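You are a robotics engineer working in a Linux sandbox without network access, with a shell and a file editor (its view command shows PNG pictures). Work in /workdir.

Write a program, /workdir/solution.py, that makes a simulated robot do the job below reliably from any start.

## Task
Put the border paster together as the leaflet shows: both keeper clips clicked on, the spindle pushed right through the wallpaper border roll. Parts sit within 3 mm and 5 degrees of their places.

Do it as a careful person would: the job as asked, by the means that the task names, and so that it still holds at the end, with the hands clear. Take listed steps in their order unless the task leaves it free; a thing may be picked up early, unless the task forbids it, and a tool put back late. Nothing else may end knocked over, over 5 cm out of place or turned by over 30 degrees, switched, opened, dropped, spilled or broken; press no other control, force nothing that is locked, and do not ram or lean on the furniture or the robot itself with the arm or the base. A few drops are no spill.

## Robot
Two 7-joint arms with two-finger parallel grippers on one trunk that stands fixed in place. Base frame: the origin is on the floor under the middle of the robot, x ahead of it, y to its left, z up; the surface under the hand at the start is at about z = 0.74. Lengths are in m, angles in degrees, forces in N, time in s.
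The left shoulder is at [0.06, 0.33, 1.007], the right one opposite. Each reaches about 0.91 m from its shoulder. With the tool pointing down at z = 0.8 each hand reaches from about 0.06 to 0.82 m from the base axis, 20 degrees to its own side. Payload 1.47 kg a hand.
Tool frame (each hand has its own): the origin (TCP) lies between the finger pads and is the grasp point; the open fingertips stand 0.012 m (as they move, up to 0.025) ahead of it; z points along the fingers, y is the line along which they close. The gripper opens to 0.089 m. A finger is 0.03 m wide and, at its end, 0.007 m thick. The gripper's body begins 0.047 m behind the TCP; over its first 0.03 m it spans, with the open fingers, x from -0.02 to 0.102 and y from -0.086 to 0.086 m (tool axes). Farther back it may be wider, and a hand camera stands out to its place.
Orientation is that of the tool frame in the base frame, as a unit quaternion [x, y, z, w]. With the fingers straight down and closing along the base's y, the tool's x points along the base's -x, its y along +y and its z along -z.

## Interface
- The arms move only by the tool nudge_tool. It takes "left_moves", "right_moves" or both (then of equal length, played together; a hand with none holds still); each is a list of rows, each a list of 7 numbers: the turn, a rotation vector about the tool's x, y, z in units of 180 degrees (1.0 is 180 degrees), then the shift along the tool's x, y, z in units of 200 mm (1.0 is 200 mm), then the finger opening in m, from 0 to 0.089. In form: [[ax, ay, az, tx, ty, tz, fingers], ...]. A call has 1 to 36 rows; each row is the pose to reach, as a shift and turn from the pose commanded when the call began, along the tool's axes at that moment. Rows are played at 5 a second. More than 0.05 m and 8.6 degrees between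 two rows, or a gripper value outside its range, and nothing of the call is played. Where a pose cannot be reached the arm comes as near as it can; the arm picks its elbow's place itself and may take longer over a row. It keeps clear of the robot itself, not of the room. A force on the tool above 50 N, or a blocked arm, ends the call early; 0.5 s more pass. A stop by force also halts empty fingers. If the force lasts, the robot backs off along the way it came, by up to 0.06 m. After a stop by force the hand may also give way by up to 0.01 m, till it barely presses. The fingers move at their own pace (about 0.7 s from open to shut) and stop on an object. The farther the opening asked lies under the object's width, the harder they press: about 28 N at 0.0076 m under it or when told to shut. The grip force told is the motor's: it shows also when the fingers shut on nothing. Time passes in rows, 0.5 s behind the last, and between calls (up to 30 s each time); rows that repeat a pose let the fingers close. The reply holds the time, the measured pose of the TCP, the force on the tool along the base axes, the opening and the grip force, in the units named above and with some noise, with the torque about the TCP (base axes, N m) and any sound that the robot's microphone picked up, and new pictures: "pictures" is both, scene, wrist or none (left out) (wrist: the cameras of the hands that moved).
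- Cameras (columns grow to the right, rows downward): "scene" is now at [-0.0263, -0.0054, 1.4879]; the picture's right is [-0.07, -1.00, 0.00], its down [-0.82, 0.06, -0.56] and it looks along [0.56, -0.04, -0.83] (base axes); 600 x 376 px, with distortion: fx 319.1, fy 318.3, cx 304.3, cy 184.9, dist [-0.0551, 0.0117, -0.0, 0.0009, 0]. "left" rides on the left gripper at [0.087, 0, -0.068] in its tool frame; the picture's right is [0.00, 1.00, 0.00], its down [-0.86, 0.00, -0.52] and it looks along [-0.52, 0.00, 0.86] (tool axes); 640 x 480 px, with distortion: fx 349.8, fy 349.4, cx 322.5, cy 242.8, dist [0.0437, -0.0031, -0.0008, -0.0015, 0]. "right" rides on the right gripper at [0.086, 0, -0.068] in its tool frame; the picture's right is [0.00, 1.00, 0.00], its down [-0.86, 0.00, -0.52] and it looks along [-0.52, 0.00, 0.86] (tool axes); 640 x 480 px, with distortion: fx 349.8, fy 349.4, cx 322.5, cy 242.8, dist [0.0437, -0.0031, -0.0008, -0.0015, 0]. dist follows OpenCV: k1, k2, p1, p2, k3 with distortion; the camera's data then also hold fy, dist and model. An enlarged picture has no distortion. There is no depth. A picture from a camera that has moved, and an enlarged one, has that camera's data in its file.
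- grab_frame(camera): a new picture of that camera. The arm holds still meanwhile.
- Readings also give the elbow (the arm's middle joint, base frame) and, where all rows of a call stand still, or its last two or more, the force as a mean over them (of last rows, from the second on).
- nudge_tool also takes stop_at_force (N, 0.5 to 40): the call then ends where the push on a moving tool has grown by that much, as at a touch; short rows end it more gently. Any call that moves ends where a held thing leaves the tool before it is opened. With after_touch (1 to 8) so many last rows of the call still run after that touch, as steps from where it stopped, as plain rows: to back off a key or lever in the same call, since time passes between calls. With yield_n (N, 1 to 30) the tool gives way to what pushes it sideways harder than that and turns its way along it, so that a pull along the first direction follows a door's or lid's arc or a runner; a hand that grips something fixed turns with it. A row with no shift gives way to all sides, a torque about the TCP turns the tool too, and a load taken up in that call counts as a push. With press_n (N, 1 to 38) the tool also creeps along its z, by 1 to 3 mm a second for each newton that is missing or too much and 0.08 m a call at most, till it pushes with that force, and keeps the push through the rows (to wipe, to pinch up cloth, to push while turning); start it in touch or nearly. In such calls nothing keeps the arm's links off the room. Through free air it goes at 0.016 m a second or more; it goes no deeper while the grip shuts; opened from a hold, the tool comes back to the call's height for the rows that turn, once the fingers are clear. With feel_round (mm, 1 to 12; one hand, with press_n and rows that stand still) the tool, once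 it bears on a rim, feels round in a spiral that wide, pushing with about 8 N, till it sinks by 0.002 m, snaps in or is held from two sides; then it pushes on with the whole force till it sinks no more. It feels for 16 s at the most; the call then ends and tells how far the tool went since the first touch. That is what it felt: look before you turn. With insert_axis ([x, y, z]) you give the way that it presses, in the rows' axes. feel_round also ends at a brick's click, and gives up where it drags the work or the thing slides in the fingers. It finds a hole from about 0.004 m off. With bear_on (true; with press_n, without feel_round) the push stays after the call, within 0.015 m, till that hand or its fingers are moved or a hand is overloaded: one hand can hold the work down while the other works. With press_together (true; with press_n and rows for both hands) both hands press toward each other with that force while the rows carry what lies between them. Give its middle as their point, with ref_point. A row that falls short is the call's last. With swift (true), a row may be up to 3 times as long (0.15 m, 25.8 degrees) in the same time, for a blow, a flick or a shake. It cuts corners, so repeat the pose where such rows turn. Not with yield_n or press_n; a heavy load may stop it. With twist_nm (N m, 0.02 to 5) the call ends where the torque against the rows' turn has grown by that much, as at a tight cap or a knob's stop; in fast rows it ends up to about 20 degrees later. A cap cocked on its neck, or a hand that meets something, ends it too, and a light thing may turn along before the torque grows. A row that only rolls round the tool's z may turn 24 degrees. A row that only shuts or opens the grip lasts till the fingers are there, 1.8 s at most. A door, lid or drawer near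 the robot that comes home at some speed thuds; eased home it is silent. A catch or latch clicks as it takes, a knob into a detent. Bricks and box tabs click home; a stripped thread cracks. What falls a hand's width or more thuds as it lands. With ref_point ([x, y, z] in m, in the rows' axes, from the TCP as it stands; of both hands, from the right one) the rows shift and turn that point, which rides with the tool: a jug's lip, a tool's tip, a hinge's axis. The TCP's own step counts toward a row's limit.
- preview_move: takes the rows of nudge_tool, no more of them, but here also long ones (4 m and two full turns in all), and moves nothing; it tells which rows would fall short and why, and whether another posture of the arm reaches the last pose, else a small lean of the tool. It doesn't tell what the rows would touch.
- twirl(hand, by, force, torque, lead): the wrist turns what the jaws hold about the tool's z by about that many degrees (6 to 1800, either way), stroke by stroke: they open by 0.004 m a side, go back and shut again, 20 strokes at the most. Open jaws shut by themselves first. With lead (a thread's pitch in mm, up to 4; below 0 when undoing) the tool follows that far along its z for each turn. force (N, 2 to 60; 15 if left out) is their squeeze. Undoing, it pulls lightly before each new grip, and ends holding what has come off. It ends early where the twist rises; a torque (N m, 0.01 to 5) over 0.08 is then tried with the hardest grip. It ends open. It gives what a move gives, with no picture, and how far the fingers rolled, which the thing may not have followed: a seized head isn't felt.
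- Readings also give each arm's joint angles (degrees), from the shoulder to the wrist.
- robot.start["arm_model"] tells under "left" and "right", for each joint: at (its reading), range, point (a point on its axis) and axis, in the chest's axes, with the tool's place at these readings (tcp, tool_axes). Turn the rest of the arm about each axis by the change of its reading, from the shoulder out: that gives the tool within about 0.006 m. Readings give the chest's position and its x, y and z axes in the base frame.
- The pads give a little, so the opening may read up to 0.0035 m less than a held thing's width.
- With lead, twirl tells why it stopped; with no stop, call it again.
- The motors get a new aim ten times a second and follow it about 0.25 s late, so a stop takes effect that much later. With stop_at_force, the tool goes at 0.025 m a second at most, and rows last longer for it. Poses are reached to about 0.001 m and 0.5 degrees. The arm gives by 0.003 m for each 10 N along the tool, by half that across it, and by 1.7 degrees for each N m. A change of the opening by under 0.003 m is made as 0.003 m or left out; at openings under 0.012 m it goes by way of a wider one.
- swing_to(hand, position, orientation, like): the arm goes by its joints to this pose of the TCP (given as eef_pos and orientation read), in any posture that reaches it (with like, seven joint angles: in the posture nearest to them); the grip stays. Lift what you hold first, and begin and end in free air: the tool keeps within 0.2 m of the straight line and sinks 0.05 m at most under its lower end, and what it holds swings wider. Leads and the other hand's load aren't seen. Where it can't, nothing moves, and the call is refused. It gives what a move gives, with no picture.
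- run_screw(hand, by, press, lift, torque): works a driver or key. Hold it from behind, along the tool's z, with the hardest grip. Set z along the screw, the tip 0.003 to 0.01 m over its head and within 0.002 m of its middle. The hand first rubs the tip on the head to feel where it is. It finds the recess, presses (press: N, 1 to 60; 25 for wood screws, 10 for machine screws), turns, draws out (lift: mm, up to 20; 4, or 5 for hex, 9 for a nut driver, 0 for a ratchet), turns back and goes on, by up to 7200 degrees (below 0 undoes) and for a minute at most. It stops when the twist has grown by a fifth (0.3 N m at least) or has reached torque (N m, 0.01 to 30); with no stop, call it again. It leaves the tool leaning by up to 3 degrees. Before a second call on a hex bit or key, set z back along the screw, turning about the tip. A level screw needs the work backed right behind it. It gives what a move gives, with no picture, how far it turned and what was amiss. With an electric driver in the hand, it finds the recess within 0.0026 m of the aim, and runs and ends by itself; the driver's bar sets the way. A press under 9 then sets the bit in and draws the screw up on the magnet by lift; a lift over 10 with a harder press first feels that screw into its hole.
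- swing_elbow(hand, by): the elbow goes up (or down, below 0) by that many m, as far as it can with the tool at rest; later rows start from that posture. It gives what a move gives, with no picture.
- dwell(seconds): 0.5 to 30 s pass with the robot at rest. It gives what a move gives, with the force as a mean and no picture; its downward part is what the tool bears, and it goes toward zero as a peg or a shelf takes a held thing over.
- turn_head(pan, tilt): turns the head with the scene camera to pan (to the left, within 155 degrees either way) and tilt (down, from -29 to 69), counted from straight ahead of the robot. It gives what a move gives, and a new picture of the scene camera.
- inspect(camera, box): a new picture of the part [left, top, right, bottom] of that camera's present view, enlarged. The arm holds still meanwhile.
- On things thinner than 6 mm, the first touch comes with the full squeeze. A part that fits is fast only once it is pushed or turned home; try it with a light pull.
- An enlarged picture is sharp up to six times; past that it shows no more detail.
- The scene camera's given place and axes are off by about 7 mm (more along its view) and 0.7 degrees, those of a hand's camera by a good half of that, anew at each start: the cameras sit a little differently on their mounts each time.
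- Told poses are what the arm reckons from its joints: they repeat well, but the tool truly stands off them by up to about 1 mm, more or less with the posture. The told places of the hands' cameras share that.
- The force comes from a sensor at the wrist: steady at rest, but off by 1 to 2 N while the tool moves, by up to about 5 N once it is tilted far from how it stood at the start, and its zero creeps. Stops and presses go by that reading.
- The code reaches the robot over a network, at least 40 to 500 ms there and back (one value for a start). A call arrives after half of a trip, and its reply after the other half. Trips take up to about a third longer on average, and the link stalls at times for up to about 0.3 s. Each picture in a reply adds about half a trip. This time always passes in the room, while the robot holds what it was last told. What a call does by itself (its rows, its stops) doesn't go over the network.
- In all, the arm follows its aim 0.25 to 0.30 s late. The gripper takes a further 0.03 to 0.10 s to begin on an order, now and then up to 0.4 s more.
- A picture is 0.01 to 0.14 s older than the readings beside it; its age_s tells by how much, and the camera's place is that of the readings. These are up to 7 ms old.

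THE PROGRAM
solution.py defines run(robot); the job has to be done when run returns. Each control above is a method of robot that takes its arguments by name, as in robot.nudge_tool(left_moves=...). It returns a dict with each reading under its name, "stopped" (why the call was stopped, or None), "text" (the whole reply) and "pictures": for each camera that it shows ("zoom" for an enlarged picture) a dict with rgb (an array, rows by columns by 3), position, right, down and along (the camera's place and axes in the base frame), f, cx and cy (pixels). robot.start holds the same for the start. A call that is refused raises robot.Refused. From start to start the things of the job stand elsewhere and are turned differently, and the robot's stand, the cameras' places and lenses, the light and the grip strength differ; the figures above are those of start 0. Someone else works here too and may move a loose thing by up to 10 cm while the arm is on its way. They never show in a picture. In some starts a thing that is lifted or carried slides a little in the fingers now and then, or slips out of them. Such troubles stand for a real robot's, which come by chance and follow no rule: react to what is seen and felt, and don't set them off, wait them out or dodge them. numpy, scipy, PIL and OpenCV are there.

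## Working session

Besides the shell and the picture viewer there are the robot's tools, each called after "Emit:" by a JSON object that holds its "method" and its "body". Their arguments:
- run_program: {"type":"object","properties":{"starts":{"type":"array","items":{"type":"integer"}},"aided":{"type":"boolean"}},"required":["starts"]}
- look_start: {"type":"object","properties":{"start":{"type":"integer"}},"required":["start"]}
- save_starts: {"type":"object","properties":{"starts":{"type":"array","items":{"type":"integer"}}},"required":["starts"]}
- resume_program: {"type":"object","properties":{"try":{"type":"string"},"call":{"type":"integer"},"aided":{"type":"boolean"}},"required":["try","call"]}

Start 0 reads:
time: 0.0
left_eef_pos: [0.4442, 0.1282, 1.0092]
left_orientation: [-0.001, 1.0, -0.002, -0.002]
left_contact_force: [0.0, 0.0, 0.0]
left_ft_torque: [0.0, 0.0, 0.0]
left_opening: 0.0889
left_grip_force: 0.1
left_joint angles: [48.1, -8.6, -19.2, 118.8, -2.7, 69.4, -149.9]
left_elbow: [0.0758, 0.338, 1.3039]
right_eef_pos: [0.4751, -0.2777, 1.0098]
right_orientation: [0.0, 1.0, 0.0, 0.0]
right_contact_force: [0.0, 0.0, 0.0]
right_ft_torque: [0.0, 0.0, 0.0]
right_opening: 0.0889
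right_grip_force: 0.2
right_joint angles: [97.0, -48.5, -66.1, 118.4, -43.3, 87.2, -136.6]
right_elbow: [0.1331, -0.528, 1.2171]
chest position: [-0.0, -0.0002, 1.007]
chest axes: [[1.0, 0.0004, 0.0], [-0.0004, 1.0, 0.0], [0.0, 0.0, 1.0]]
head pan, tilt: [-4.1, 55.8]
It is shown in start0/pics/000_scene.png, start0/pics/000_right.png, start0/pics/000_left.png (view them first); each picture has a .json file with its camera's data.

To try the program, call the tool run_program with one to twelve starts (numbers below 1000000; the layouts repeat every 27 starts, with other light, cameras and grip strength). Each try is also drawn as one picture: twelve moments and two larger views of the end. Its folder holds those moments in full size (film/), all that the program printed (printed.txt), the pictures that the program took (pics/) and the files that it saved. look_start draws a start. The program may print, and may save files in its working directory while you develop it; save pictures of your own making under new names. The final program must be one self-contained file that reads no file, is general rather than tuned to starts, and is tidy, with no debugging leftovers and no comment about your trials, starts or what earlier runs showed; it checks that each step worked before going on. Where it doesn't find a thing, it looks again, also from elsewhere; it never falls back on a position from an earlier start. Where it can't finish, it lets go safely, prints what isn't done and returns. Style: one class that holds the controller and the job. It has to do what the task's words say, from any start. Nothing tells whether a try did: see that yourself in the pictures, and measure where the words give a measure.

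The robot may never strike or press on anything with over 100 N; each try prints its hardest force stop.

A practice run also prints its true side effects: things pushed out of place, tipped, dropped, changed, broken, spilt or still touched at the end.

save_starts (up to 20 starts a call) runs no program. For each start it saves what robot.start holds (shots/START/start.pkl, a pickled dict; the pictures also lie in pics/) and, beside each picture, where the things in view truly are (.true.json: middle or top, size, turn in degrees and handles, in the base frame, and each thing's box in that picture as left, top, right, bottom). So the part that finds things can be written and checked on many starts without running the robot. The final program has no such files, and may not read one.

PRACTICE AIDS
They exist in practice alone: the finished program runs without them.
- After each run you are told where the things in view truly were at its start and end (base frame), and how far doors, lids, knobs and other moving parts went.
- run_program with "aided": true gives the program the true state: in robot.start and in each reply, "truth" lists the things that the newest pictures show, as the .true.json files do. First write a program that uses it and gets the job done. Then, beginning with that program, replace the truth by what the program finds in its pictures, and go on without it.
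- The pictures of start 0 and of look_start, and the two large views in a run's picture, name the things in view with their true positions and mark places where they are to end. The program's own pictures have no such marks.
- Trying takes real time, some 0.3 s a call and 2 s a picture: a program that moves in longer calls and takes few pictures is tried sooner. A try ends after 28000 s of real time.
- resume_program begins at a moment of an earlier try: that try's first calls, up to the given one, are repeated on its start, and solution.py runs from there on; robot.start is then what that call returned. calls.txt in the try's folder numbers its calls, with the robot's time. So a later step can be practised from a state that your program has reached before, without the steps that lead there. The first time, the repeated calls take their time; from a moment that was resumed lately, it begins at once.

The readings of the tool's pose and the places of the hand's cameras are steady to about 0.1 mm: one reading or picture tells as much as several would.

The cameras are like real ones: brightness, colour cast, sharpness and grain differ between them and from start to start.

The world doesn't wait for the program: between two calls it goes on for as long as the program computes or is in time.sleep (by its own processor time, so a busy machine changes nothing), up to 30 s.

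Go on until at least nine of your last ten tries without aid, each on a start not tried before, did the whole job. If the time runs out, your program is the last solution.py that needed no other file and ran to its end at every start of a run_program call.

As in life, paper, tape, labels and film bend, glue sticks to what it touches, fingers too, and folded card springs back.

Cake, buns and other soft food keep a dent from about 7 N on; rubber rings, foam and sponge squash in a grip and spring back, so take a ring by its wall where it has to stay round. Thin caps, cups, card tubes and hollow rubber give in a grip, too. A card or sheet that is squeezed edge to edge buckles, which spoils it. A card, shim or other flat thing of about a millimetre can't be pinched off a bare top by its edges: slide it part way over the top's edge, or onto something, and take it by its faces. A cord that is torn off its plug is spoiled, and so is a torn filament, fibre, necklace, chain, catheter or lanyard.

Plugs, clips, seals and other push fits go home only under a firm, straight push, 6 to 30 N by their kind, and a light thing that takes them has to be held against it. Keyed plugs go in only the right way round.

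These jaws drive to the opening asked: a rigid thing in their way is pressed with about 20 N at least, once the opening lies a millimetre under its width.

```bash
cd /workdir; ls -laR . | head -50; for f in start0/pics/*.json; do echo $f; cat $f; echo; done; nproc; free -g; python3 -c "import numpy, scipy, cv2; print(numpy.__version__, scipy.__version__, cv2.__version__)"
```

```text
.:
total 16
drwxr-xr-x  4 agent agent 4096 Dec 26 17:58 .
drwxr-xr-x 22 root  root  4096 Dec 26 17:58 ..
drwxr-xr-x  2 agent agent 4096 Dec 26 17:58 pics
drwxr-xr-x  3 agent agent 4096 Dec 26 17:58 start0

./pics:
total 8
drwxr-xr-x 2 agent agent 4096 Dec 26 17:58 .
drwxr-xr-x 4 agent agent 4096 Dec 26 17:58 ..

./start0:
total 12
drwxr-xr-x 3 agent agent 4096 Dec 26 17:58 .
drwxr-xr-x 4 agent agent 4096 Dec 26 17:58 ..
drwxr-xr-x 2 agent agent 4096 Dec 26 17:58 pics

./start0/pics:
total 1148
drwxr-xr-x 2 agent agent   4096 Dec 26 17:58 .
drwxr-xr-x 3 agent agent   4096 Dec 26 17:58 ..
-rw-r--r-- 1 agent agent    276 Jan  1  1970 000_left.json
-rw-r--r-- 1 agent agent 438543 Jan  1  1970 000_left.png
-rw-r--r-- 1 agent agent    277 Jan  1  1970 000_right.json
-rw-r--r-- 1 agent agent 391718 Jan  1  1970 000_right.png
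-rw-r--r-- 1 agent agent    277 Jan  1  1970 000_scene.json
-rw-r--r-- 1 agent agent 318445 Jan  1  1970 000_scene.png
start0/pics/000_left.json
{"position": [0.3579, 0.1273, 1.0774], "right": [-0.0031, 1.0, -0.0032], "down": [0.8568, 0.0043, 0.5157], "along": [0.5157, -0.0012, -0.8568], "f": 349.8, "cx": 322.5, "cy": 242.8, "fy": 349.4, "dist": [0.0437, -0.0031, -0.0008, -0.0015, 0], "model": "radial", "age_s": 0.03}
start0/pics/000_right.json
{"position": [0.3886, -0.2783, 1.0776], "right": [-0.0004, 1.0, -0.0001], "down": [0.8555, 0.0004, 0.5178], "along": [0.5178, 0.0002, -0.8555], "f": 349.8, "cx": 322.5, "cy": 242.8, "fy": 349.4, "dist": [0.0437, -0.0031, -0.0008, -0.0015, 0], "model": "radial", "age_s": 0.043}
start0/pics/000_scene.json
{"position": [-0.0263, -0.0054, 1.4879], "right": [-0.0706, -0.9975, 0.0], "down": [-0.8249, 0.0584, -0.5623], "along": [0.5609, -0.0397, -0.8269], "f": 319.1, "cx": 304.3, "cy": 184.9, "fy": 318.3, "dist": [-0.0551, 0.0117, -0.0, 0.0009, 0], "model": "radial", "age_s": 0.053}
2
               total        used        free      shared  buff/cache   available
Mem:               3           0           3           0           0           3
Swap:              0           0           0
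2.3.5 1.16.1 4.12.0
```

View /workdir/start0/pics/000_scene.png

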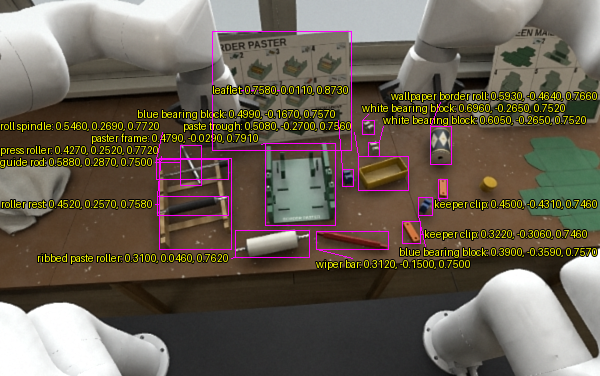

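View /workdir/start0/pics/000_right.png

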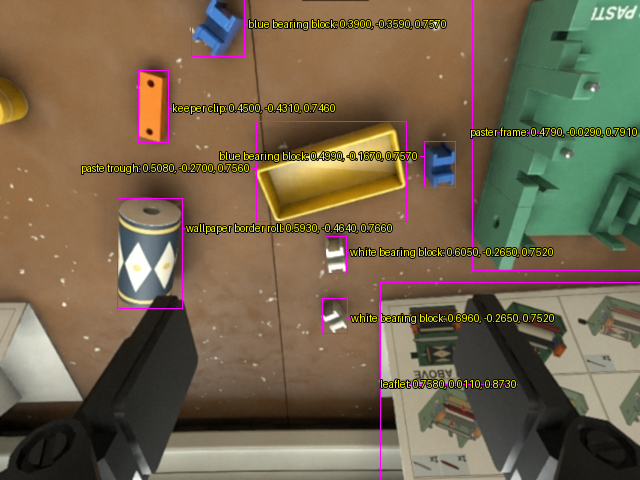

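View /workdir/start0/pics/000_left.png

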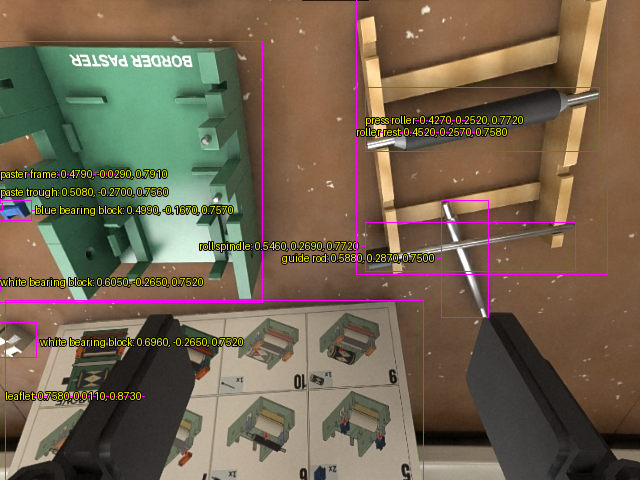

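Emit:
{"method": "save_starts", "body": {"starts": [0,1,2,3,4,5,6,7,8,9,10,11,12,13,14,15,16,17,18,19]}}

```text
shots/0: start.pkl, pics/000_scene.true.json, pics/000_right.true.json, pics/000_left.true.json
shots/1: start.pkl, pics/000_scene.true.json, pics/000_right.true.json, pics/000_left.true.json
shots/2: start.pkl, pics/000_scene.true.json, pics/000_right.true.json, pics/000_left.true.json
shots/3: start.pkl, pics/000_scene.true.json, pics/000_right.true.json, pics/000_left.true.json
shots/4: start.pkl, pics/000_scene.true.json, pics/000_right.true.json, pics/000_left.true.json
shots/5: start.pkl, pics/000_scene.true.json, pics/000_right.true.json, pics/000_left.true.json
shots/6: start.pkl, pics/000_scene.true.json, pics/000_right.true.json, pics/000_left.true.json
shots/7: start.pkl, pics/000_scene.true.json, pics/000_right.true.json, pics/000_left.true.json
shots/8: start.pkl, pics/000_scene.true.json, pics/000_right.true.json, pics/000_left.true.json
shots/9: start.pkl, pics/000_scene.true.json, pics/000_right.true.json, pics/000_left.true.json
shots/10: start.pkl, pics/000_scene.true.json, pics/000_right.true.json, pics/000_left.true.json
shots/11: start.pkl, pics/000_scene.true.json, pics/000_right.true.json, pics/000_left.true.json
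shots/12: start.pkl, pics/000_scene.true.json, pics/000_right.true.json, pics/000_left.true.json
shots/13: start.pkl, pics/000_scene.true.json, pics/000_right.true.json, pics/000_left.true.json
shots/14: start.pkl, pics/000_scene.true.json, pics/000_right.true.json, pics/000_left.true.json
shots/15: start.pkl, pics/000_scene.true.json, pics/000_right.true.json, pics/000_left.true.json
shots/16: start.pkl, pics/000_scene.true.json, pics/000_right.true.json, pics/000_left.true.json
shots/17: start.pkl, pics/000_scene.true.json, pics/000_right.true.json, pics/000_left.true.json
shots/18: start.pkl, pics/000_scene.true.json, pics/000_right.true.json, pics/000_left.true.json
shots/19: start.pkl, pics/000_scene.true.json, pics/000_right.true.json, pics/000_left.true.json
```

```bash
cd /workdir; cat > solution.py <<'E'
import numpy as np
def run(robot):
    s=robot.start
    print({k:(v if k not in('pictures',) else {c:list(p.keys()) for c,p in v.items()}) for k,v in s.items()})
    print([m for m in dir(robot) if not m.startswith('_')])
    r=robot.turn_head(pan=0,tilt=40)
    print(r['text'])
    r=robot.inspect(camera='scene',box=[200,80,400,260])
    print(r['text'])
    print({k:v for k,v in r['pictures']['zoom'].items() if k!='rgb'}, r['pictures']['zoom']['rgb'].shape)
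E
```

```text
(no output)
```

Emit:
{"method": "run_program", "body": {"starts": [0], "aided": true}}

```text
start 0: the program ran to its end; ended at 1 s after 2 calls; force stops 0; side effects: none; picture: runs/002_start0/film.png
truly, at the start (base frame, m): paster frame middle [0.479, -0.029, 0.791], turned -90.0 degrees; paste trough middle [0.508, -0.27, 0.756], turned 106.0 degrees; white bearing block middle [0.605, -0.265, 0.752], turned -82.0 degrees; blue bearing block middle [0.499, -0.167, 0.757], turned -81.0 degrees; white bearing block middle [0.696, -0.265, 0.752], turned 118.0 degrees; blue bearing block middle [0.39, -0.359, 0.757], turned 50.0 degrees; ribbed paste roller middle [0.31, 0.046, 0.762], turned -81.0 degrees; press roller middle [0.427, 0.252, 0.772], turned -78.0 degrees; guide rod middle [0.588, 0.287, 0.75], turned 26.0 degrees; roll spindle middle [0.546, 0.269, 0.772], turned -78.0 degrees; wiper bar middle [0.312, -0.15, 0.75], turned 73.0 degrees; wallpaper border roll middle [0.593, -0.464, 0.766], turned -18.0 degrees; keeper clip middle [0.322, -0.306, 0.746], turned 105.0 degrees; keeper clip middle [0.45, -0.431, 0.746], turned -107.0 degrees; roller rest middle [0.452, 0.257, 0.758], turned -78.0 degrees; leaflet middle [0.758, 0.011, 0.873], turned -85.0 degrees
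truly, at the end (base frame, m): paster frame middle [0.479, -0.029, 0.791], turned -90.0 degrees; paste trough middle [0.508, -0.27, 0.756], turned 106.0 degrees; white bearing block middle [0.605, -0.265, 0.752], turned -82.0 degrees; blue bearing block middle [0.499, -0.167, 0.757], turned -81.0 degrees; white bearing block middle [0.696, -0.265, 0.752], turned 118.0 degrees; blue bearing block middle [0.39, -0.359, 0.757], turned 50.0 degrees; ribbed paste roller middle [0.31, 0.046, 0.762], turned -81.0 degrees; press roller middle [0.427, 0.252, 0.772], turned -78.0 degrees; guide rod middle [0.588, 0.287, 0.75], turned 26.0 degrees; roll spindle middle [0.546, 0.269, 0.772], turned -78.0 degrees; wiper bar middle [0.312, -0.15, 0.75], turned 73.0 degrees; wallpaper border roll middle [0.593, -0.464, 0.766], turned -18.0 degrees; keeper clip middle [0.322, -0.306, 0.746], turned 105.0 degrees; keeper clip middle [0.45, -0.431, 0.746], turned -107.0 degrees; roller rest middle [0.452, 0.257, 0.758], turned -78.0 degrees; leaflet middle [0.758, 0.011, 0.873], turned -85.0 degrees
ge': [[-175.0, 175.0], [-116.0, 118.0], [-175.0, 175.0], [-3.0, 181.0], [-175.0, 175.0], [-95.0, 178.0], [-175.0, 175.0]], 'point': [[0.06, 0.33, 0.0], [0.06, 0.33, 0.0], [0.0306, 0.3627, 0.2897], [0.0762, 0.3378, 0.2971], [0.3792, 0.1669, 0.2491], [0.3792, 0.1669, 0.2491], [0.4447, 0.1285, 0.152]], 'axis': [[0.0, 0.0, -1.0], [0.7441, 0.6681, 0.0], [0.1003, -0.1117, -0.9887], [0.4849, 0.8732, -0.0495], [-0.8097, 0.4696, 0.3518], [0.5002, 0.8659, -0.0047], [0.0029, 0.0037, 1.0]], 'slides': [False, False, False, False, False, False, False], 'tcp': [0.4443, 0.1279, 0.0022], 'tool_axes': [[-1.0, -0.0021, 0.0029], [-0.0021, 1.0, -0.0037], [-0.0029, -0.0037, -1.0]]}, 'right': {'at': [96.97, -48.52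, -66.13, 118.44, -43.32, 87.23, -136.62], 'range': [[-175.0, 175.0], [-116.0, 118.0], [-175.0, 175.0], [-3.0, 181.0], [-175.0, 175.0], [-95.0, 178.0], [-175.0, 175.0]], 'point': [[0.06, -0.33, 0.0], [0.06, -0.33, 0.0], [0.0866, -0.5479, 0.1941], [0.1326, -0.5281, 0.21], [0.4198, -0.3301, 0.2496], [0.4198, -0.3301, 0.2496], [0.4751, -0.2779, 0.1525]], 'axis': [[0.0, 0.0, 1.0], [-0.9926, -0.1213, 0.0], [0.0909, -0.7437, 0.6623], [-0.4751, 0.5521, 0.6851], [0.7263, 0.6856, -0.0488], [-0.6864, 0.7272, -0.0001], [-0.0003, -0.0005, -1.0]], 'slides': [False, False, False, False, False, False, False], 'tcp': [0.475, -0.278, 0.0028], 'tool_axes': [[-1.0, 0.0006, 0.0003], [0.0006, 1.0, -0.0005], [-0.0003, -0.0005, -1.0]]}}}
['Refused', 'start']
time: 1.3
left_eef_pos: [0.4443, 0.128, 1.0092]
left_orientation: [-0.001, 1.0, -0.002, -0.002]
left_contact_force: [-0.1, 0.1, 0.0]
left_ft_torque: [-0.01, -0.01, 0.0]
left_opening: 0.0889
left_grip_force: 0.1
left_joint angles: [48.1, -8.6, -19.2, 118.8, -2.7, 69.4, -149.9]
left_elbow: [0.0758, 0.338, 1.3039]
right_eef_pos: [0.475, -0.2779, 1.0098]
right_orientation: [0.0, 1.0, 0.0, 0.0]
right_contact_force: [0.4, 0.1, 0.0]
right_ft_torque: [-0.02, 0.06, 0.0]
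right_opening: 0.0889
right_grip_force: 0.1
right_joint angles: [97.0, -48.5, -66.1, 118.4, -43.3, 87.2, -136.6]
right_elbow: [0.1331, -0.528, 1.2171]
chest position: [-0.0, -0.0002, 1.007]
chest axes: [[1.0, 0.0, 0.0], [0.0, 1.0, 0.0], [0.0, 0.0, 1.0]]
head pan, tilt: [0.1, 40.0]
2.06 times; it has an f, cx and cy of its own
{'position': array([-1.070e-02,  2.000e-04,  1.511e+00]), 'right': array([ 0.0016, -1.    ,  0.    ]), 'down': array([-0.6431, -0.0011, -0.7658]), 'along': array([ 0.7658,  0.0013, -0.6431]), 'f': 658.9, 'cx': 309.2, 'cy': 219.6, 'age_s': 0.057} (377, 600, 3)
```

```bash
cd /workdir; ls -R runs | head -40; cat runs/002_start0/printed.txt | head -c 9000; echo; cat shots/0/pics/000_scene.true.json
```

```text
runs:
002_start0

runs/002_start0:
calls.txt
film
film.png
pics
printed.txt
solution.py

runs/002_start0/film:
00_0s.png
01_0s.png
02_0s.png
03_1s.png
04_1s.png
05_1s.png
06_1s.png
07_1s.png
08_1s.png
09_1s.png
10_1s.png
11_1s.png

runs/002_start0/pics:
000_left.json
000_left.png
000_right.json
000_right.png
000_scene.json
000_scene.png
001_scene.json
001_scene.png
002_zoom.json
002_zoom.png
{'stopped': None, 'text': 'time: 0.0\nleft_eef_pos: [0.4442, 0.1282, 1.0092]\nleft_orientation: [-0.001, 1.0, -0.002, -0.002]\nleft_contact_force: [0.0, 0.0, 0.0]\nleft_ft_torque: [0.0, 0.0, 0.0]\nleft_opening: 0.0889\nleft_grip_force: 0.1\nleft_joint angles: [48.1, -8.6, -19.2, 118.8, -2.7, 69.4, -149.9]\nleft_elbow: [0.0758, 0.338, 1.3039]\nright_eef_pos: [0.4751, -0.2777, 1.0098]\nright_orientation: [0.0, 1.0, 0.0, 0.0]\nright_contact_force: [0.0, 0.0, 0.0]\nright_ft_torque: [0.0, 0.0, 0.0]\nright_opening: 0.0889\nright_grip_force: 0.2\nright_joint angles: [97.0, -48.5, -66.1, 118.4, -43.3, 87.2, -136.6]\nright_elbow: [0.1331, -0.528, 1.2171]\nchest position: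 [-0.0, -0.0002, 1.007]\nchest axes: [[1.0, 0.0004, 0.0], [-0.0004, 1.0, 0.0], [0.0, 0.0, 1.0]]\nhead pan, tilt: [-4.1, 55.8]', 'time': 0.0, 'left_eef_pos': [0.4442, 0.1282, 1.0092], 'left_orientation': [-0.001, 1.0, -0.002, -0.002], 'left_contact_force': [0.0, 0.0, 0.0], 'left_ft_torque': [0.0, 0.0, 0.0], 'left_opening': 0.0889, 'left_grip_force': 0.1, 'left_joint angles': [48.1, -8.6, -19.2, 118.8, -2.7, 69.4, -149.9], 'left_elbow': [0.0758, 0.338, 1.3039], 'right_eef_pos': [0.4751, -0.2777, 1.0098], 'right_orientation': [0.0, 1.0, 0.0, 0.0], 'right_contact_force': [0.0, 0.0, 0.0], 'right_ft_torque': [0.0, 0.0, 0.0], 'right_opening': 0.0889, 'right_grip_force': 0.2, 'right_joint angles': [97.0, -48.5, -66.1, 118.4, -43.3, 87.2, -136.6], 'right_elbow': [0.1331, -0.528, 1.2171], 'chest position': [-0.0, -0.0002, 1.007], 'chest axes': [[1.0, 0.0004, 0.0], [-0.0004, 1.0, 0.0], [0.0, 0.0, 1.0]], 'head pan, tilt': [-4.1, 55.8], 'truth': [{'name': 'paster frame', 'centre': [0.479, -0.029, 0.791], 'size': [0.168, 0.21, 0.103], 'yaw': -90.0, 'tilt': 0, 'foot_top_z': [0.74, 0.843]}, {'name': 'paste trough', 'centre': [0.508, -0.27, 0.756], 'size': [0.131, 0.056, 0.033], 'yaw': 106.0, 'tilt': 0, 'foot_top_z': [0.74, 0.773]}, {'name': 'white bearing block', 'centre': [0.605, -0.265, 0.752], 'size': [0.019, 0.032, 0.024], 'yaw': -82.0, 'tilt': 0, 'foot_top_z': [0.74, 0.764]}, {'name': 'blue bearing block', 'centre': [0.499, -0.167, 0.757], 'size': [0.019, 0.032, 0.034], 'yaw': -81.0, 'tilt': 0, 'foot_top_z': [0.74, 0.773]}, {'name': 'white bearing block', 'centre': [0.696, -0.265, 0.752], 'size': [0.019, 0.032, 0.024], 'yaw': 118.0, 'tilt': 0, 'foot_top_z': [0.74, 0.764]}, {'name': 'blue bearing block', 'centre': [0.39, -0.359, 0.757], 'size': [0.019, 0.032, 0.034], 'yaw': 50.0, 'tilt':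 0, 'foot_top_z': [0.74, 0.773]}, {'name': 'ribbed paste roller', 'centre': [0.31, 0.046, 0.762], 'size': [0.182, 0.044, 0.044], 'yaw': -81.0, 'tilt': 0, 'foot_top_z': [0.74, 0.784]}, {'name': 'press roller', 'centre': [0.427, 0.252, 0.772], 'size': [0.182, 0.024, 0.024], 'yaw': -78.0, 'tilt': 0, 'foot_top_z': [0.76, 0.784]}, {'name': 'guide rod', 'centre': [0.588, 0.287, 0.75], 'size': [0.178, 0.014, 0.014], 'yaw': 26.0, 'tilt': 16, 'foot_top_z': [0.737, 0.762]}, {'name': 'roll spindle', 'centre': [0.546, 0.269, 0.772], 'size': [0.202, 0.022, 0.022], 'yaw': -78.0, 'tilt': 0, 'foot_top_z': [0.761, 0.783]}, {'name': 'wiper bar', 'centre': [0.312, -0.15, 0.75], 'size': [0.178, 0.014, 0.02], 'yaw': 73.0, 'tilt': 0, 'foot_top_z': [0.74, 0.76]}, {'name': 'wallpaper border roll', 'centre': [0.593, -0.464, 0.766], 'size': [0.106, 0.053, 0.053], 'yaw': -18.0, 'tilt': 0, 'foot_top_z': [0.74, 0.793]}, {'name': 'keeper clip', 'centre': [0.322, -0.306, 0.746], 'size': [0.018, 0.056, 0.012], 'yaw': 105.0, 'tilt': 0, 'foot_top_z': [0.74, 0.752]}, {'name': 'keeper clip', 'centre': [0.45, -0.431, 0.746], 'size': [0.018, 0.056, 0.012], 'yaw': -107.0, 'tilt': 0, 'foot_top_z': [0.74, 0.752]}, {'name': 'roller rest', 'centre': [0.452, 0.257, 0.758], 'size': [0.166, 0.23, 0.036], 'yaw': -78.0, 'tilt': 0, 'foot_top_z': [0.74, 0.776]}, {'name': 'leaflet', 'centre': [0.758, 0.011, 0.873], 'size': [0.42, 0.193, 0.265], 'yaw': -85.0, 'tilt': 0, 'foot_top_z': [0.74, 1.005]}], 'pictures': {'scene': ['position', 'right', 'down', 'along', 'f', 'cx', 'cy', 'fy', 'dist', 'model', 'age_s', 'rgb'], 'right': ['position', 'right', 'down', 'along', 'f', 'cx', 'cy', 'fy', 'dist', 'model', 'age_s', 'rgb'], 'left': ['position', 'right', 'down', 'along', 'f', 'cx', 'cy', 'fy', 'dist', 'model', 'age_s', 'rgb']},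 'arm_model': {'left': {'at': [48.08, -8.63, -19.24, 118.78, -2.74, 69.44, -149.87], 'range': [[-175.0, 175.0], [-116.0, 118.0], [-175.0, 175.0], [-3.0, 181.0], [-175.0, 175.0], [-95.0, 178.0], [-175.0, 175.0]], 'point': [[0.06, 0.33, 0.0], [0.06, 0.33, 0.0], [0.0306, 0.3627, 0.2897], [0.0762, 0.3378, 0.2971], [0.3792, 0.1669, 0.2491], [0.3792, 0.1669, 0.2491], [0.4447, 0.1285, 0.152]], 'axis': [[0.0, 0.0, -1.0], [0.7441, 0.6681, 0.0], [0.1003, -0.1117, -0.9887], [0.4849, 0.8732, -0.0495], [-0.8097, 0.4696, 0.3518], [0.5002, 0.8659, -0.0047], [0.0029, 0.0037, 1.0]], 'slides': [False, False, False, False, False, False, False], 'tcp': [0.4443, 0.1279, 0.0022], 'tool_axes': [[-1.0, -0.0021, 0.0029], [-0.0021, 1.0, -0.0037], [-0.0029, -0.0037, -1.0]]}, 'right': {'at': [96.97, -48.52, -66.13, 118.44, -43.32, 87.23, -136.62], 'range': [[-175.0, 175.0], [-116.0, 118.0], [-175.0, 175.0], [-3.0, 181.0], [-175.0, 175.0], [-95.0, 178.0], [-175.0, 175.0]], 'point': [[0.06, -0.33, 0.0], [0.06, -0.33, 0.0], [0.0866, -0.5479, 0.1941], [0.1326, -0.5281, 0.21], [0.4198, -0.3301, 0.2496], [0.4198, -0.3301, 0.2496], [0.4751, -0.2779, 0.1525]], 'axis': [[0.0, 0.0, 1.0], [-0.9926, -0.1213, 0.0], [0.0909, -0.7437, 0.6623], [-0.4751, 0.5521, 0.6851], [0.7263, 0.6856, -0.0488], [-0.6864, 0.7272, -0.0001], [-0.0003, -0.0005, -1.0]], 'slides': [False, False, False, False, False, False, False], 'tcp': [0.475, -0.278, 0.0028], 'tool_axes': [[-1.0, 0.0006, 0.0003], [0.0006, 1.0, -0.0005], [-0.0003, -0.0005, -1.0]]}}}
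['Refused', 'start']
time: 1.3
left_eef_pos: [0.4443, 0.128, 1.0092]
left_orientation: [-0.001, 1.0, -0.002, -0.002]
left_contact_force: [-0.1, 0.1, 0.0]
left_ft_torque: [-0.01, -0.01, 0.0]
left_opening: 0.0889
left_grip_force: 0.1
left_joint angles: [48.1, -8.6, -19.2, 118.8, -2.7, 69.4, -149.9]
left_elbow: [0.0758, 0.338, 1.3039]
right_eef_pos: [0.475, -0.2779, 1.0098]
right_orientation: [0.0, 1.0, 0.0, 0.0]
right_contact_force: [0.4, 0.1, 0.0]
right_ft_torque: [-0.02, 0.06, 0.0]
right_opening: 0.0889
right_grip_force: 0.1
right_joint angles: [97.0, -48.5, -66.1, 118.4, -43.3, 87.2, -136.6]
right_elbow: [0.1331, -0.528, 1.2171]
chest position: [-0.0, -0.0002, 1.007]
chest axes: [[1.0, 0.0, 0.0], [0.0, 1.0, 0.0], [0.0, 0.0, 1.0]]
head pan, tilt: [0.1, 40.0]
2.06 times; it has an f, cx and cy of its own
{'position': array([-1.070e-02,  2.000e-04,  1.511e+00]), 'right': array([ 0.0016, -1.    ,  0.    ]), 'down': array([-0.6431, -0.0011, -0.7658]), 'along': array([ 0.7658,  0.0013, -0.6431]), 'f': 658.9, 'cx': 309.2, 'cy': 219.6, 'age_s': 0.057} (377, 600, 3)

{"time_s": 0.0, "things": [{"name": "paster frame", "centre": [0.479, -0.029, 0.791], "size": [0.168, 0.21, 0.103], "yaw": -90.0, "tilt": 0, "foot_top_z": [0.74, 0.843], "box": [265, 143, 335, 225]}, {"name": "paste trough", "centre": [0.508, -0.27, 0.756], "size": [0.131, 0.056, 0.033], "yaw": 106.0, "tilt": 0, "foot_top_z": [0.74, 0.773], "box": [358, 156, 408, 190]}, {"name": "white bearing block", "centre": [0.605, -0.265, 0.752], "size": [0.019, 0.032, 0.024], "yaw": -82.0, "tilt": 0, "foot_top_z": [0.74, 0.764], "box": [368, 142, 379, 156]}, {"name": "blue bearing block", "centre": [0.499, -0.167, 0.757], "size": [0.019, 0.032, 0.034], "yaw": -81.0, "tilt": 0, "foot_top_z": [0.74, 0.773], "box": [342, 169, 353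, 186]}, {"name": "white bearing block", "centre": [0.696, -0.265, 0.752], "size": [0.019, 0.032, 0.024], "yaw": 118.0, "tilt": 0, "foot_top_z": [0.74, 0.764], "box": [362, 120, 374, 134]}, {"name": "blue bearing block", "centre": [0.39, -0.359, 0.757], "size": [0.019, 0.032, 0.034], "yaw": 50.0, "tilt": 0, "foot_top_z": [0.74, 0.773], "box": [418, 197, 432, 215]}, {"name": "ribbed paste roller", "centre": [0.31, 0.046, 0.762], "size": [0.182, 0.044, 0.044], "yaw": -81.0, "tilt": 0, "foot_top_z": [0.74, 0.784], "box": [235, 230, 309, 257]}, {"name": "press roller", "centre": [0.427, 0.252, 0.772], "size": [0.182, 0.024, 0.024], "yaw": -78.0, "tilt": 0, "foot_top_z": [0.76, 0.784], "box": [157, 196, 228, 215]}, {"name": "guide rod", "centre": [0.588, 0.287, 0.75], "size": [0.178, 0.014, 0.014], "yaw": 26.0, "tilt": 16, "foot_top_z": [0.737, 0.762], "box": [180, 145, 201, 185]}, {"name": "roll spindle", "centre": [0.546, 0.269, 0.772], "size": [0.202, 0.022, 0.022], "yaw": -78.0, "tilt": 0, "foot_top_z": [0.761, 0.783], "box": [156, 159, 228, 179]}, {"name": "wiper bar", "centre": [0.312, -0.15, 0.75], "size": [0.178, 0.014, 0.02], "yaw": 73.0, "tilt": 0, "foot_top_z": [0.74, 0.76], "box": [316, 231, 388, 249]}, {"name": "wallpaper border roll", "centre": [0.593, -0.464, 0.766], "size": [0.106, 0.053, 0.053], "yaw": -18.0, "tilt": 0, "foot_top_z": [0.74, 0.793], "box": [430, 126, 451, 164]}, {"name": "keeper clip", "centre": [0.322, -0.306, 0.746], "size": [0.018, 0.056, 0.012], "yaw": 105.0, "tilt": 0, "foot_top_z": [0.74, 0.752], "box": [402, 221, 420, 243]}, {"name": "keeper clip", "centre": [0.45, -0.431, 0.746], "size": [0.018, 0.056, 0.012], "yaw": -107.0, "tilt": 0, "foot_top_z": [0.74, 0.752], "box": [438, 179, 447, 198]}, {"name": "roller rest", "centre": [0.452,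 0.257, 0.758], "size": [0.166, 0.23, 0.036], "yaw": -78.0, "tilt": 0, "foot_top_z": [0.74, 0.776], "box": [159, 158, 231, 249]}, {"name": "leaflet", "centre": [0.758, 0.011, 0.873], "size": [0.42, 0.193, 0.265], "yaw": -85.0, "tilt": 0, "foot_top_z": [0.74, 1.005], "box": [212, 31, 351, 150]}]}
```

View /workdir/runs/002_start0/film.png

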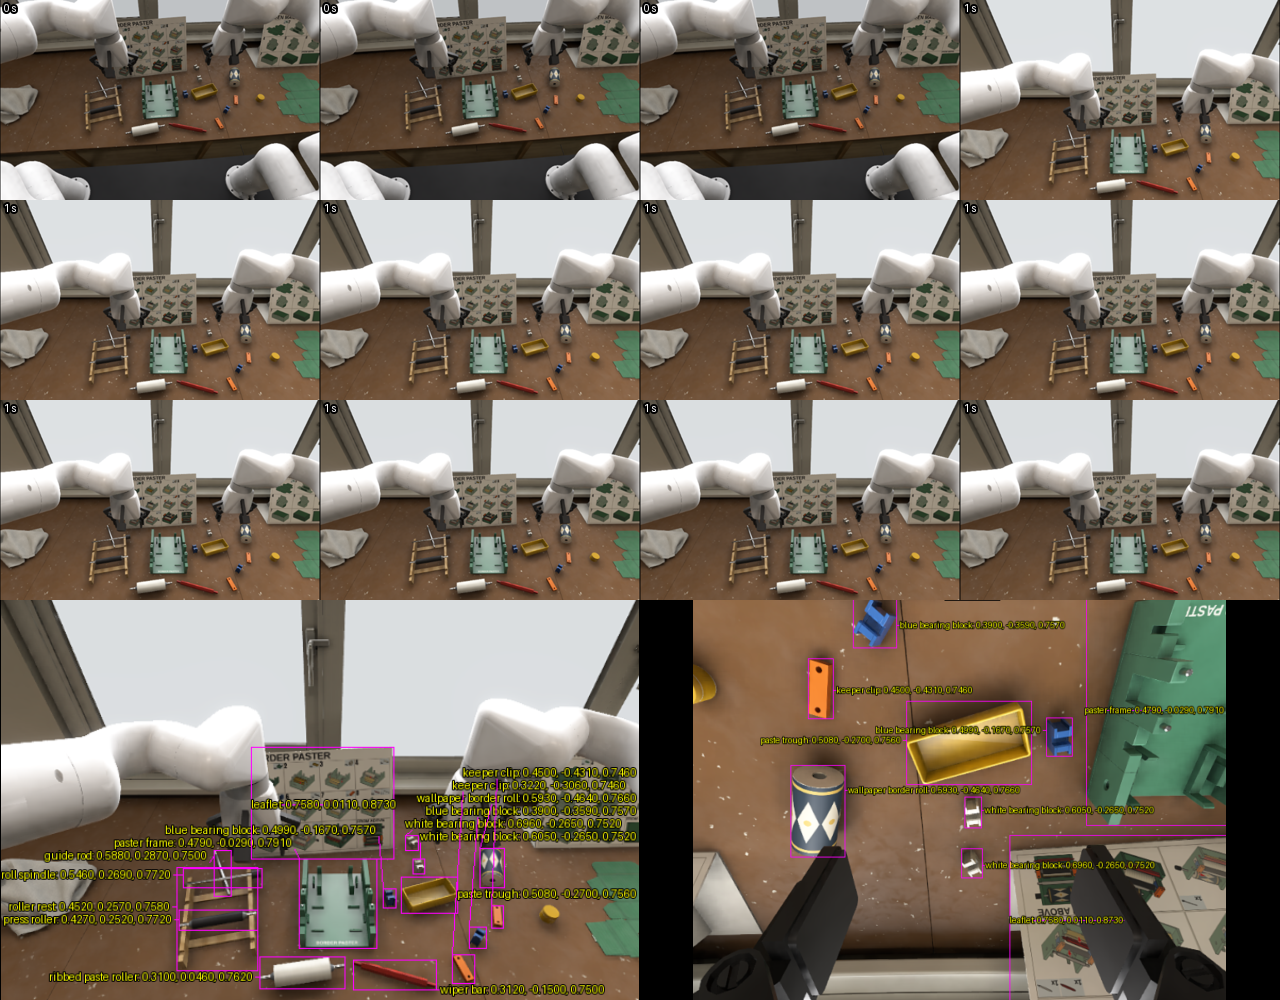

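```bash
cd /workdir; mkdir -p dev tmp; cat > dev/mont.py <<'E'
import pickle, numpy as np, cv2, json
ims=[]
for s in range(20):
    d=pickle.load(open(f'shots/{s}/start.pkl','rb'))
    im=d['pictures']['scene']['rgb'][:,:,::-1].copy()
    cv2.putText(im,str(s),(5,25),0,1,(0,255,255),2)
    ims.append(im)
for k in range(4):
    a=ims[k*6:k*6+6]
    while len(a)<6: a.append(a[0]*0)
    cv2.imwrite(f'tmp/m{k}.png',cv2.resize(np.vstack([np.hstack(a[i:i+2]) for i in (0,2,4)]),None,fx=1.3,fy=1.3,interpolation=cv2.INTER_CUBIC))
for s in range(20):
    t=json.load(open(f'shots/{s}/pics/000_scene.true.json'))['things']
    d=pickle.load(open(f'shots/{s}/start.pkl','rb'))
    print('---',s,d['left_eef_pos'],d['right_eef_pos'],d['head pan, tilt'],d['chest position'])
    print('; '.join(f"{''.join(w[:4] for w in x['name'].split()[:2])} {x['centre'][0]:.2f},{x['centre'][1]:.2f},{x['centre'][2]:.3f} y{x['yaw']:.0f}"+(f" T{x['tilt']}" if x['tilt'] else '') for x in t))
E
python3 dev/mont.py
```

```text
--- 0 [0.4442, 0.1282, 1.0092] [0.4751, -0.2777, 1.0098] [-4.1, 55.8] [-0.0, -0.0002, 1.007]
pastfram 0.48,-0.03,0.791 y-90; pasttrou 0.51,-0.27,0.756 y106; whitbear 0.60,-0.27,0.752 y-82; bluebear 0.50,-0.17,0.757 y-81; whitbear 0.70,-0.27,0.752 y118; bluebear 0.39,-0.36,0.757 y50; ribbpast 0.31,0.05,0.762 y-81; presroll 0.43,0.25,0.772 y-78; guidrod 0.59,0.29,0.750 y26 T16; rollspin 0.55,0.27,0.772 y-78; wipebar 0.31,-0.15,0.750 y73; wallbord 0.59,-0.46,0.766 y-18; keepclip 0.32,-0.31,0.746 y105; keepclip 0.45,-0.43,0.746 y-107; rollrest 0.45,0.26,0.758 y-78; leaf 0.76,0.01,0.873 y-85
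--- 1 [0.4487, 0.1128, 1.0485] [0.4066, -0.2228, 1.0676] [-9.5, 60.1] [0.0, -0.0, 1.007]
pastfram 0.42,0.01,0.791 y-89; pasttrou 0.41,-0.20,0.756 y-92; whitbear 0.26,-0.04,0.752 y-99; bluebear 0.35,-0.34,0.757 y-137; whitbear 0.37,-0.40,0.752 y-82; bluebear 0.26,0.01,0.757 y171; ribbpast 0.38,0.26,0.772 y-80; presroll 0.45,0.27,0.772 y-80; guidrod 0.26,0.26,0.747 y113; rollspin 0.56,0.29,0.772 y-80; wipebar 0.61,-0.23,0.750 y89; wallbord 0.45,-0.46,0.766 y86; keepclip 0.26,-0.32,0.746 y-77; keepclip 0.31,-0.46,0.746 y-71; rollrest 0.47,0.28,0.758 y-80; leaf 0.76,-0.02,0.873 y-91
--- 2 [0.4451, 0.2634, 1.0977] [0.4393, -0.1466, 1.0327] [-3.6, 60.1] [-0.0001, -0.0001, 1.0072]
pastfram 0.42,-0.07,0.791 y-90; pasttrou 0.48,-0.27,0.756 y-94; whitbear 0.39,-0.20,0.752 y-32; bluebear 0.37,0.06,0.757 y-81; whitbear 0.25,0.07,0.752 y175; bluebear 0.34,-0.51,0.757 y16; ribbpast 0.27,0.25,0.772 y-107; presroll 0.34,0.23,0.772 y-107; guidrod 0.55,0.13,0.747 y84; rollspin 0.45,0.19,0.772 y-107; wipebar 0.39,-0.39,0.750 y-2; wallbord 0.50,-0.49,0.766 y-58; keepclip 0.27,-0.21,0.746 y172; keepclip 0.32,-0.34,0.746 y99; rollrest 0.36,0.22,0.758 y-107; leaf 0.73,0.02,0.873 y-101
--- 3 [0.4458, 0.2648, 1.0433] [0.4442, -0.1291, 1.049] [-7.1, 57.2] [0.0001, -0.0001, 1.007]
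pastfram 0.45,-0.02,0.791 y179; pasttrou 0.46,-0.23,0.756 y-72; whitbear 0.27,0.06,0.752 y-158; bluebear 0.33,0.13,0.757 y-68; whitbear 0.35,-0.21,0.752 y-177; bluebear 0.67,-0.26,0.757 y-64; ribbpast 0.29,0.29,0.772 y-100; presroll 0.36,0.28,0.772 y-100; guidrod 0.45,0.26,0.753 y120 T15; rollspin 0.47,0.25,0.772 y-100; wipebar 0.54,-0.28,0.750 y-92; wallbord 0.32,-0.46,0.766 y36; keepclip 0.26,-0.20,0.746 y-87; keepclip 0.27,-0.35,0.746 y18; rollrest 0.38,0.27,0.758 y-100; leaf 0.70,0.09,0.873 y-85
--- 4 [0.4253, 0.1812, 1.0238] [0.4093, -0.2159, 1.0697] [-4.0, 55.7] [0.0001, 0.0, 1.0071]
pastfram 0.52,-0.05,0.791 y-103; pasttrou 0.34,-0.50,0.756 y-137; whitbear 0.35,-0.22,0.752 y157; bluebear 0.34,-0.13,0.757 y-55; whitbear 0.34,0.11,0.752 y180; bluebear 0.35,0.04,0.757 y113; ribbpast 0.31,0.29,0.772 y-107; presroll 0.38,0.27,0.772 y-107; guidrod 0.61,0.18,0.747 y-92; rollspin 0.49,0.23,0.772 y-107; wipebar 0.57,-0.23,0.750 y0; wallbord 0.55,-0.48,0.766 y25; keepclip 0.40,-0.31,0.746 y172; keepclip 0.43,-0.39,0.746 y-94; rollrest 0.40,0.27,0.758 y-107
--- 5 [0.4427, 0.2757, 1.0408] [0.4579, -0.0694, 1.0438] [2.0, 57.7] [-0.0, -0.0001, 1.0071]
pastfram 0.43,0.08,0.791 y15; pasttrou 0.48,-0.14,0.756 y84; whitbear 0.29,0.20,0.752 y-7; bluebear 0.29,-0.16,0.757 y163; whitbear 0.29,0.01,0.752 y173; bluebear 0.35,-0.20,0.757 y-149; ribbpast 0.36,0.41,0.772 y-108; presroll 0.42,0.39,0.772 y-108; guidrod 0.51,0.36,0.753 y26 T15; rollspin 0.54,0.34,0.772 y-108; wipebar 0.59,-0.15,0.750 y-121; wallbord 0.47,-0.36,0.766 y77; keepclip 0.36,-0.13,0.746 y-44; keepclip 0.39,-0.28,0.746 y177; rollrest 0.45,0.38,0.758 y-108; leaf 0.77,0.01,0.873 y-92
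--- 6 [0.3686, 0.1332, 1.079] [0.4536, -0.664, 1.0528] [2.4, 48.4] [0.0001, 0.0002, 1.007]Traceback (most recent call last):
  File "/workdir/dev/mont.py", line 16, in <module>
    print('; '.join(f"{''.join(w[:4] for w in x['name'].split()[:2])} {x['centre'][0]:.2f},{x['centre'][1]:.2f},{x['centre'][2]:.3f} y{x['yaw']:.0f}"+(f" T{x['tilt']}" if x['tilt'] else '') for x in t))
          ~~~~~~~~~^^^^^^^^^^^^^^^^^^^^^^^^^^^^^^^^^^^^^^^^^^^^^^^^^^^^^^^^^^^^^^^^^^^^^^^^^^^^^^^^^^^^^^^^^^^^^^^^^^^^^^^^^^^^^^^^^^^^^^^^^^^^^^^^^^^^^^^^^^^^^^^^^^^^^^^^^^^^^^^^^^^^^^^^^^^^^^^^^^^^^^
  File "/workdir/dev/mont.py", line 16, in <genexpr>
    print('; '.join(f"{''.join(w[:4] for w in x['name'].split()[:2])} {x['centre'][0]:.2f},{x['centre'][1]:.2f},{x['centre'][2]:.3f} y{x['yaw']:.0f}"+(f" T{x['tilt']}" if x['tilt'] else '') for x in t))
                                                                                                                                       ~^^^^^^^
KeyError: 'yaw'
```

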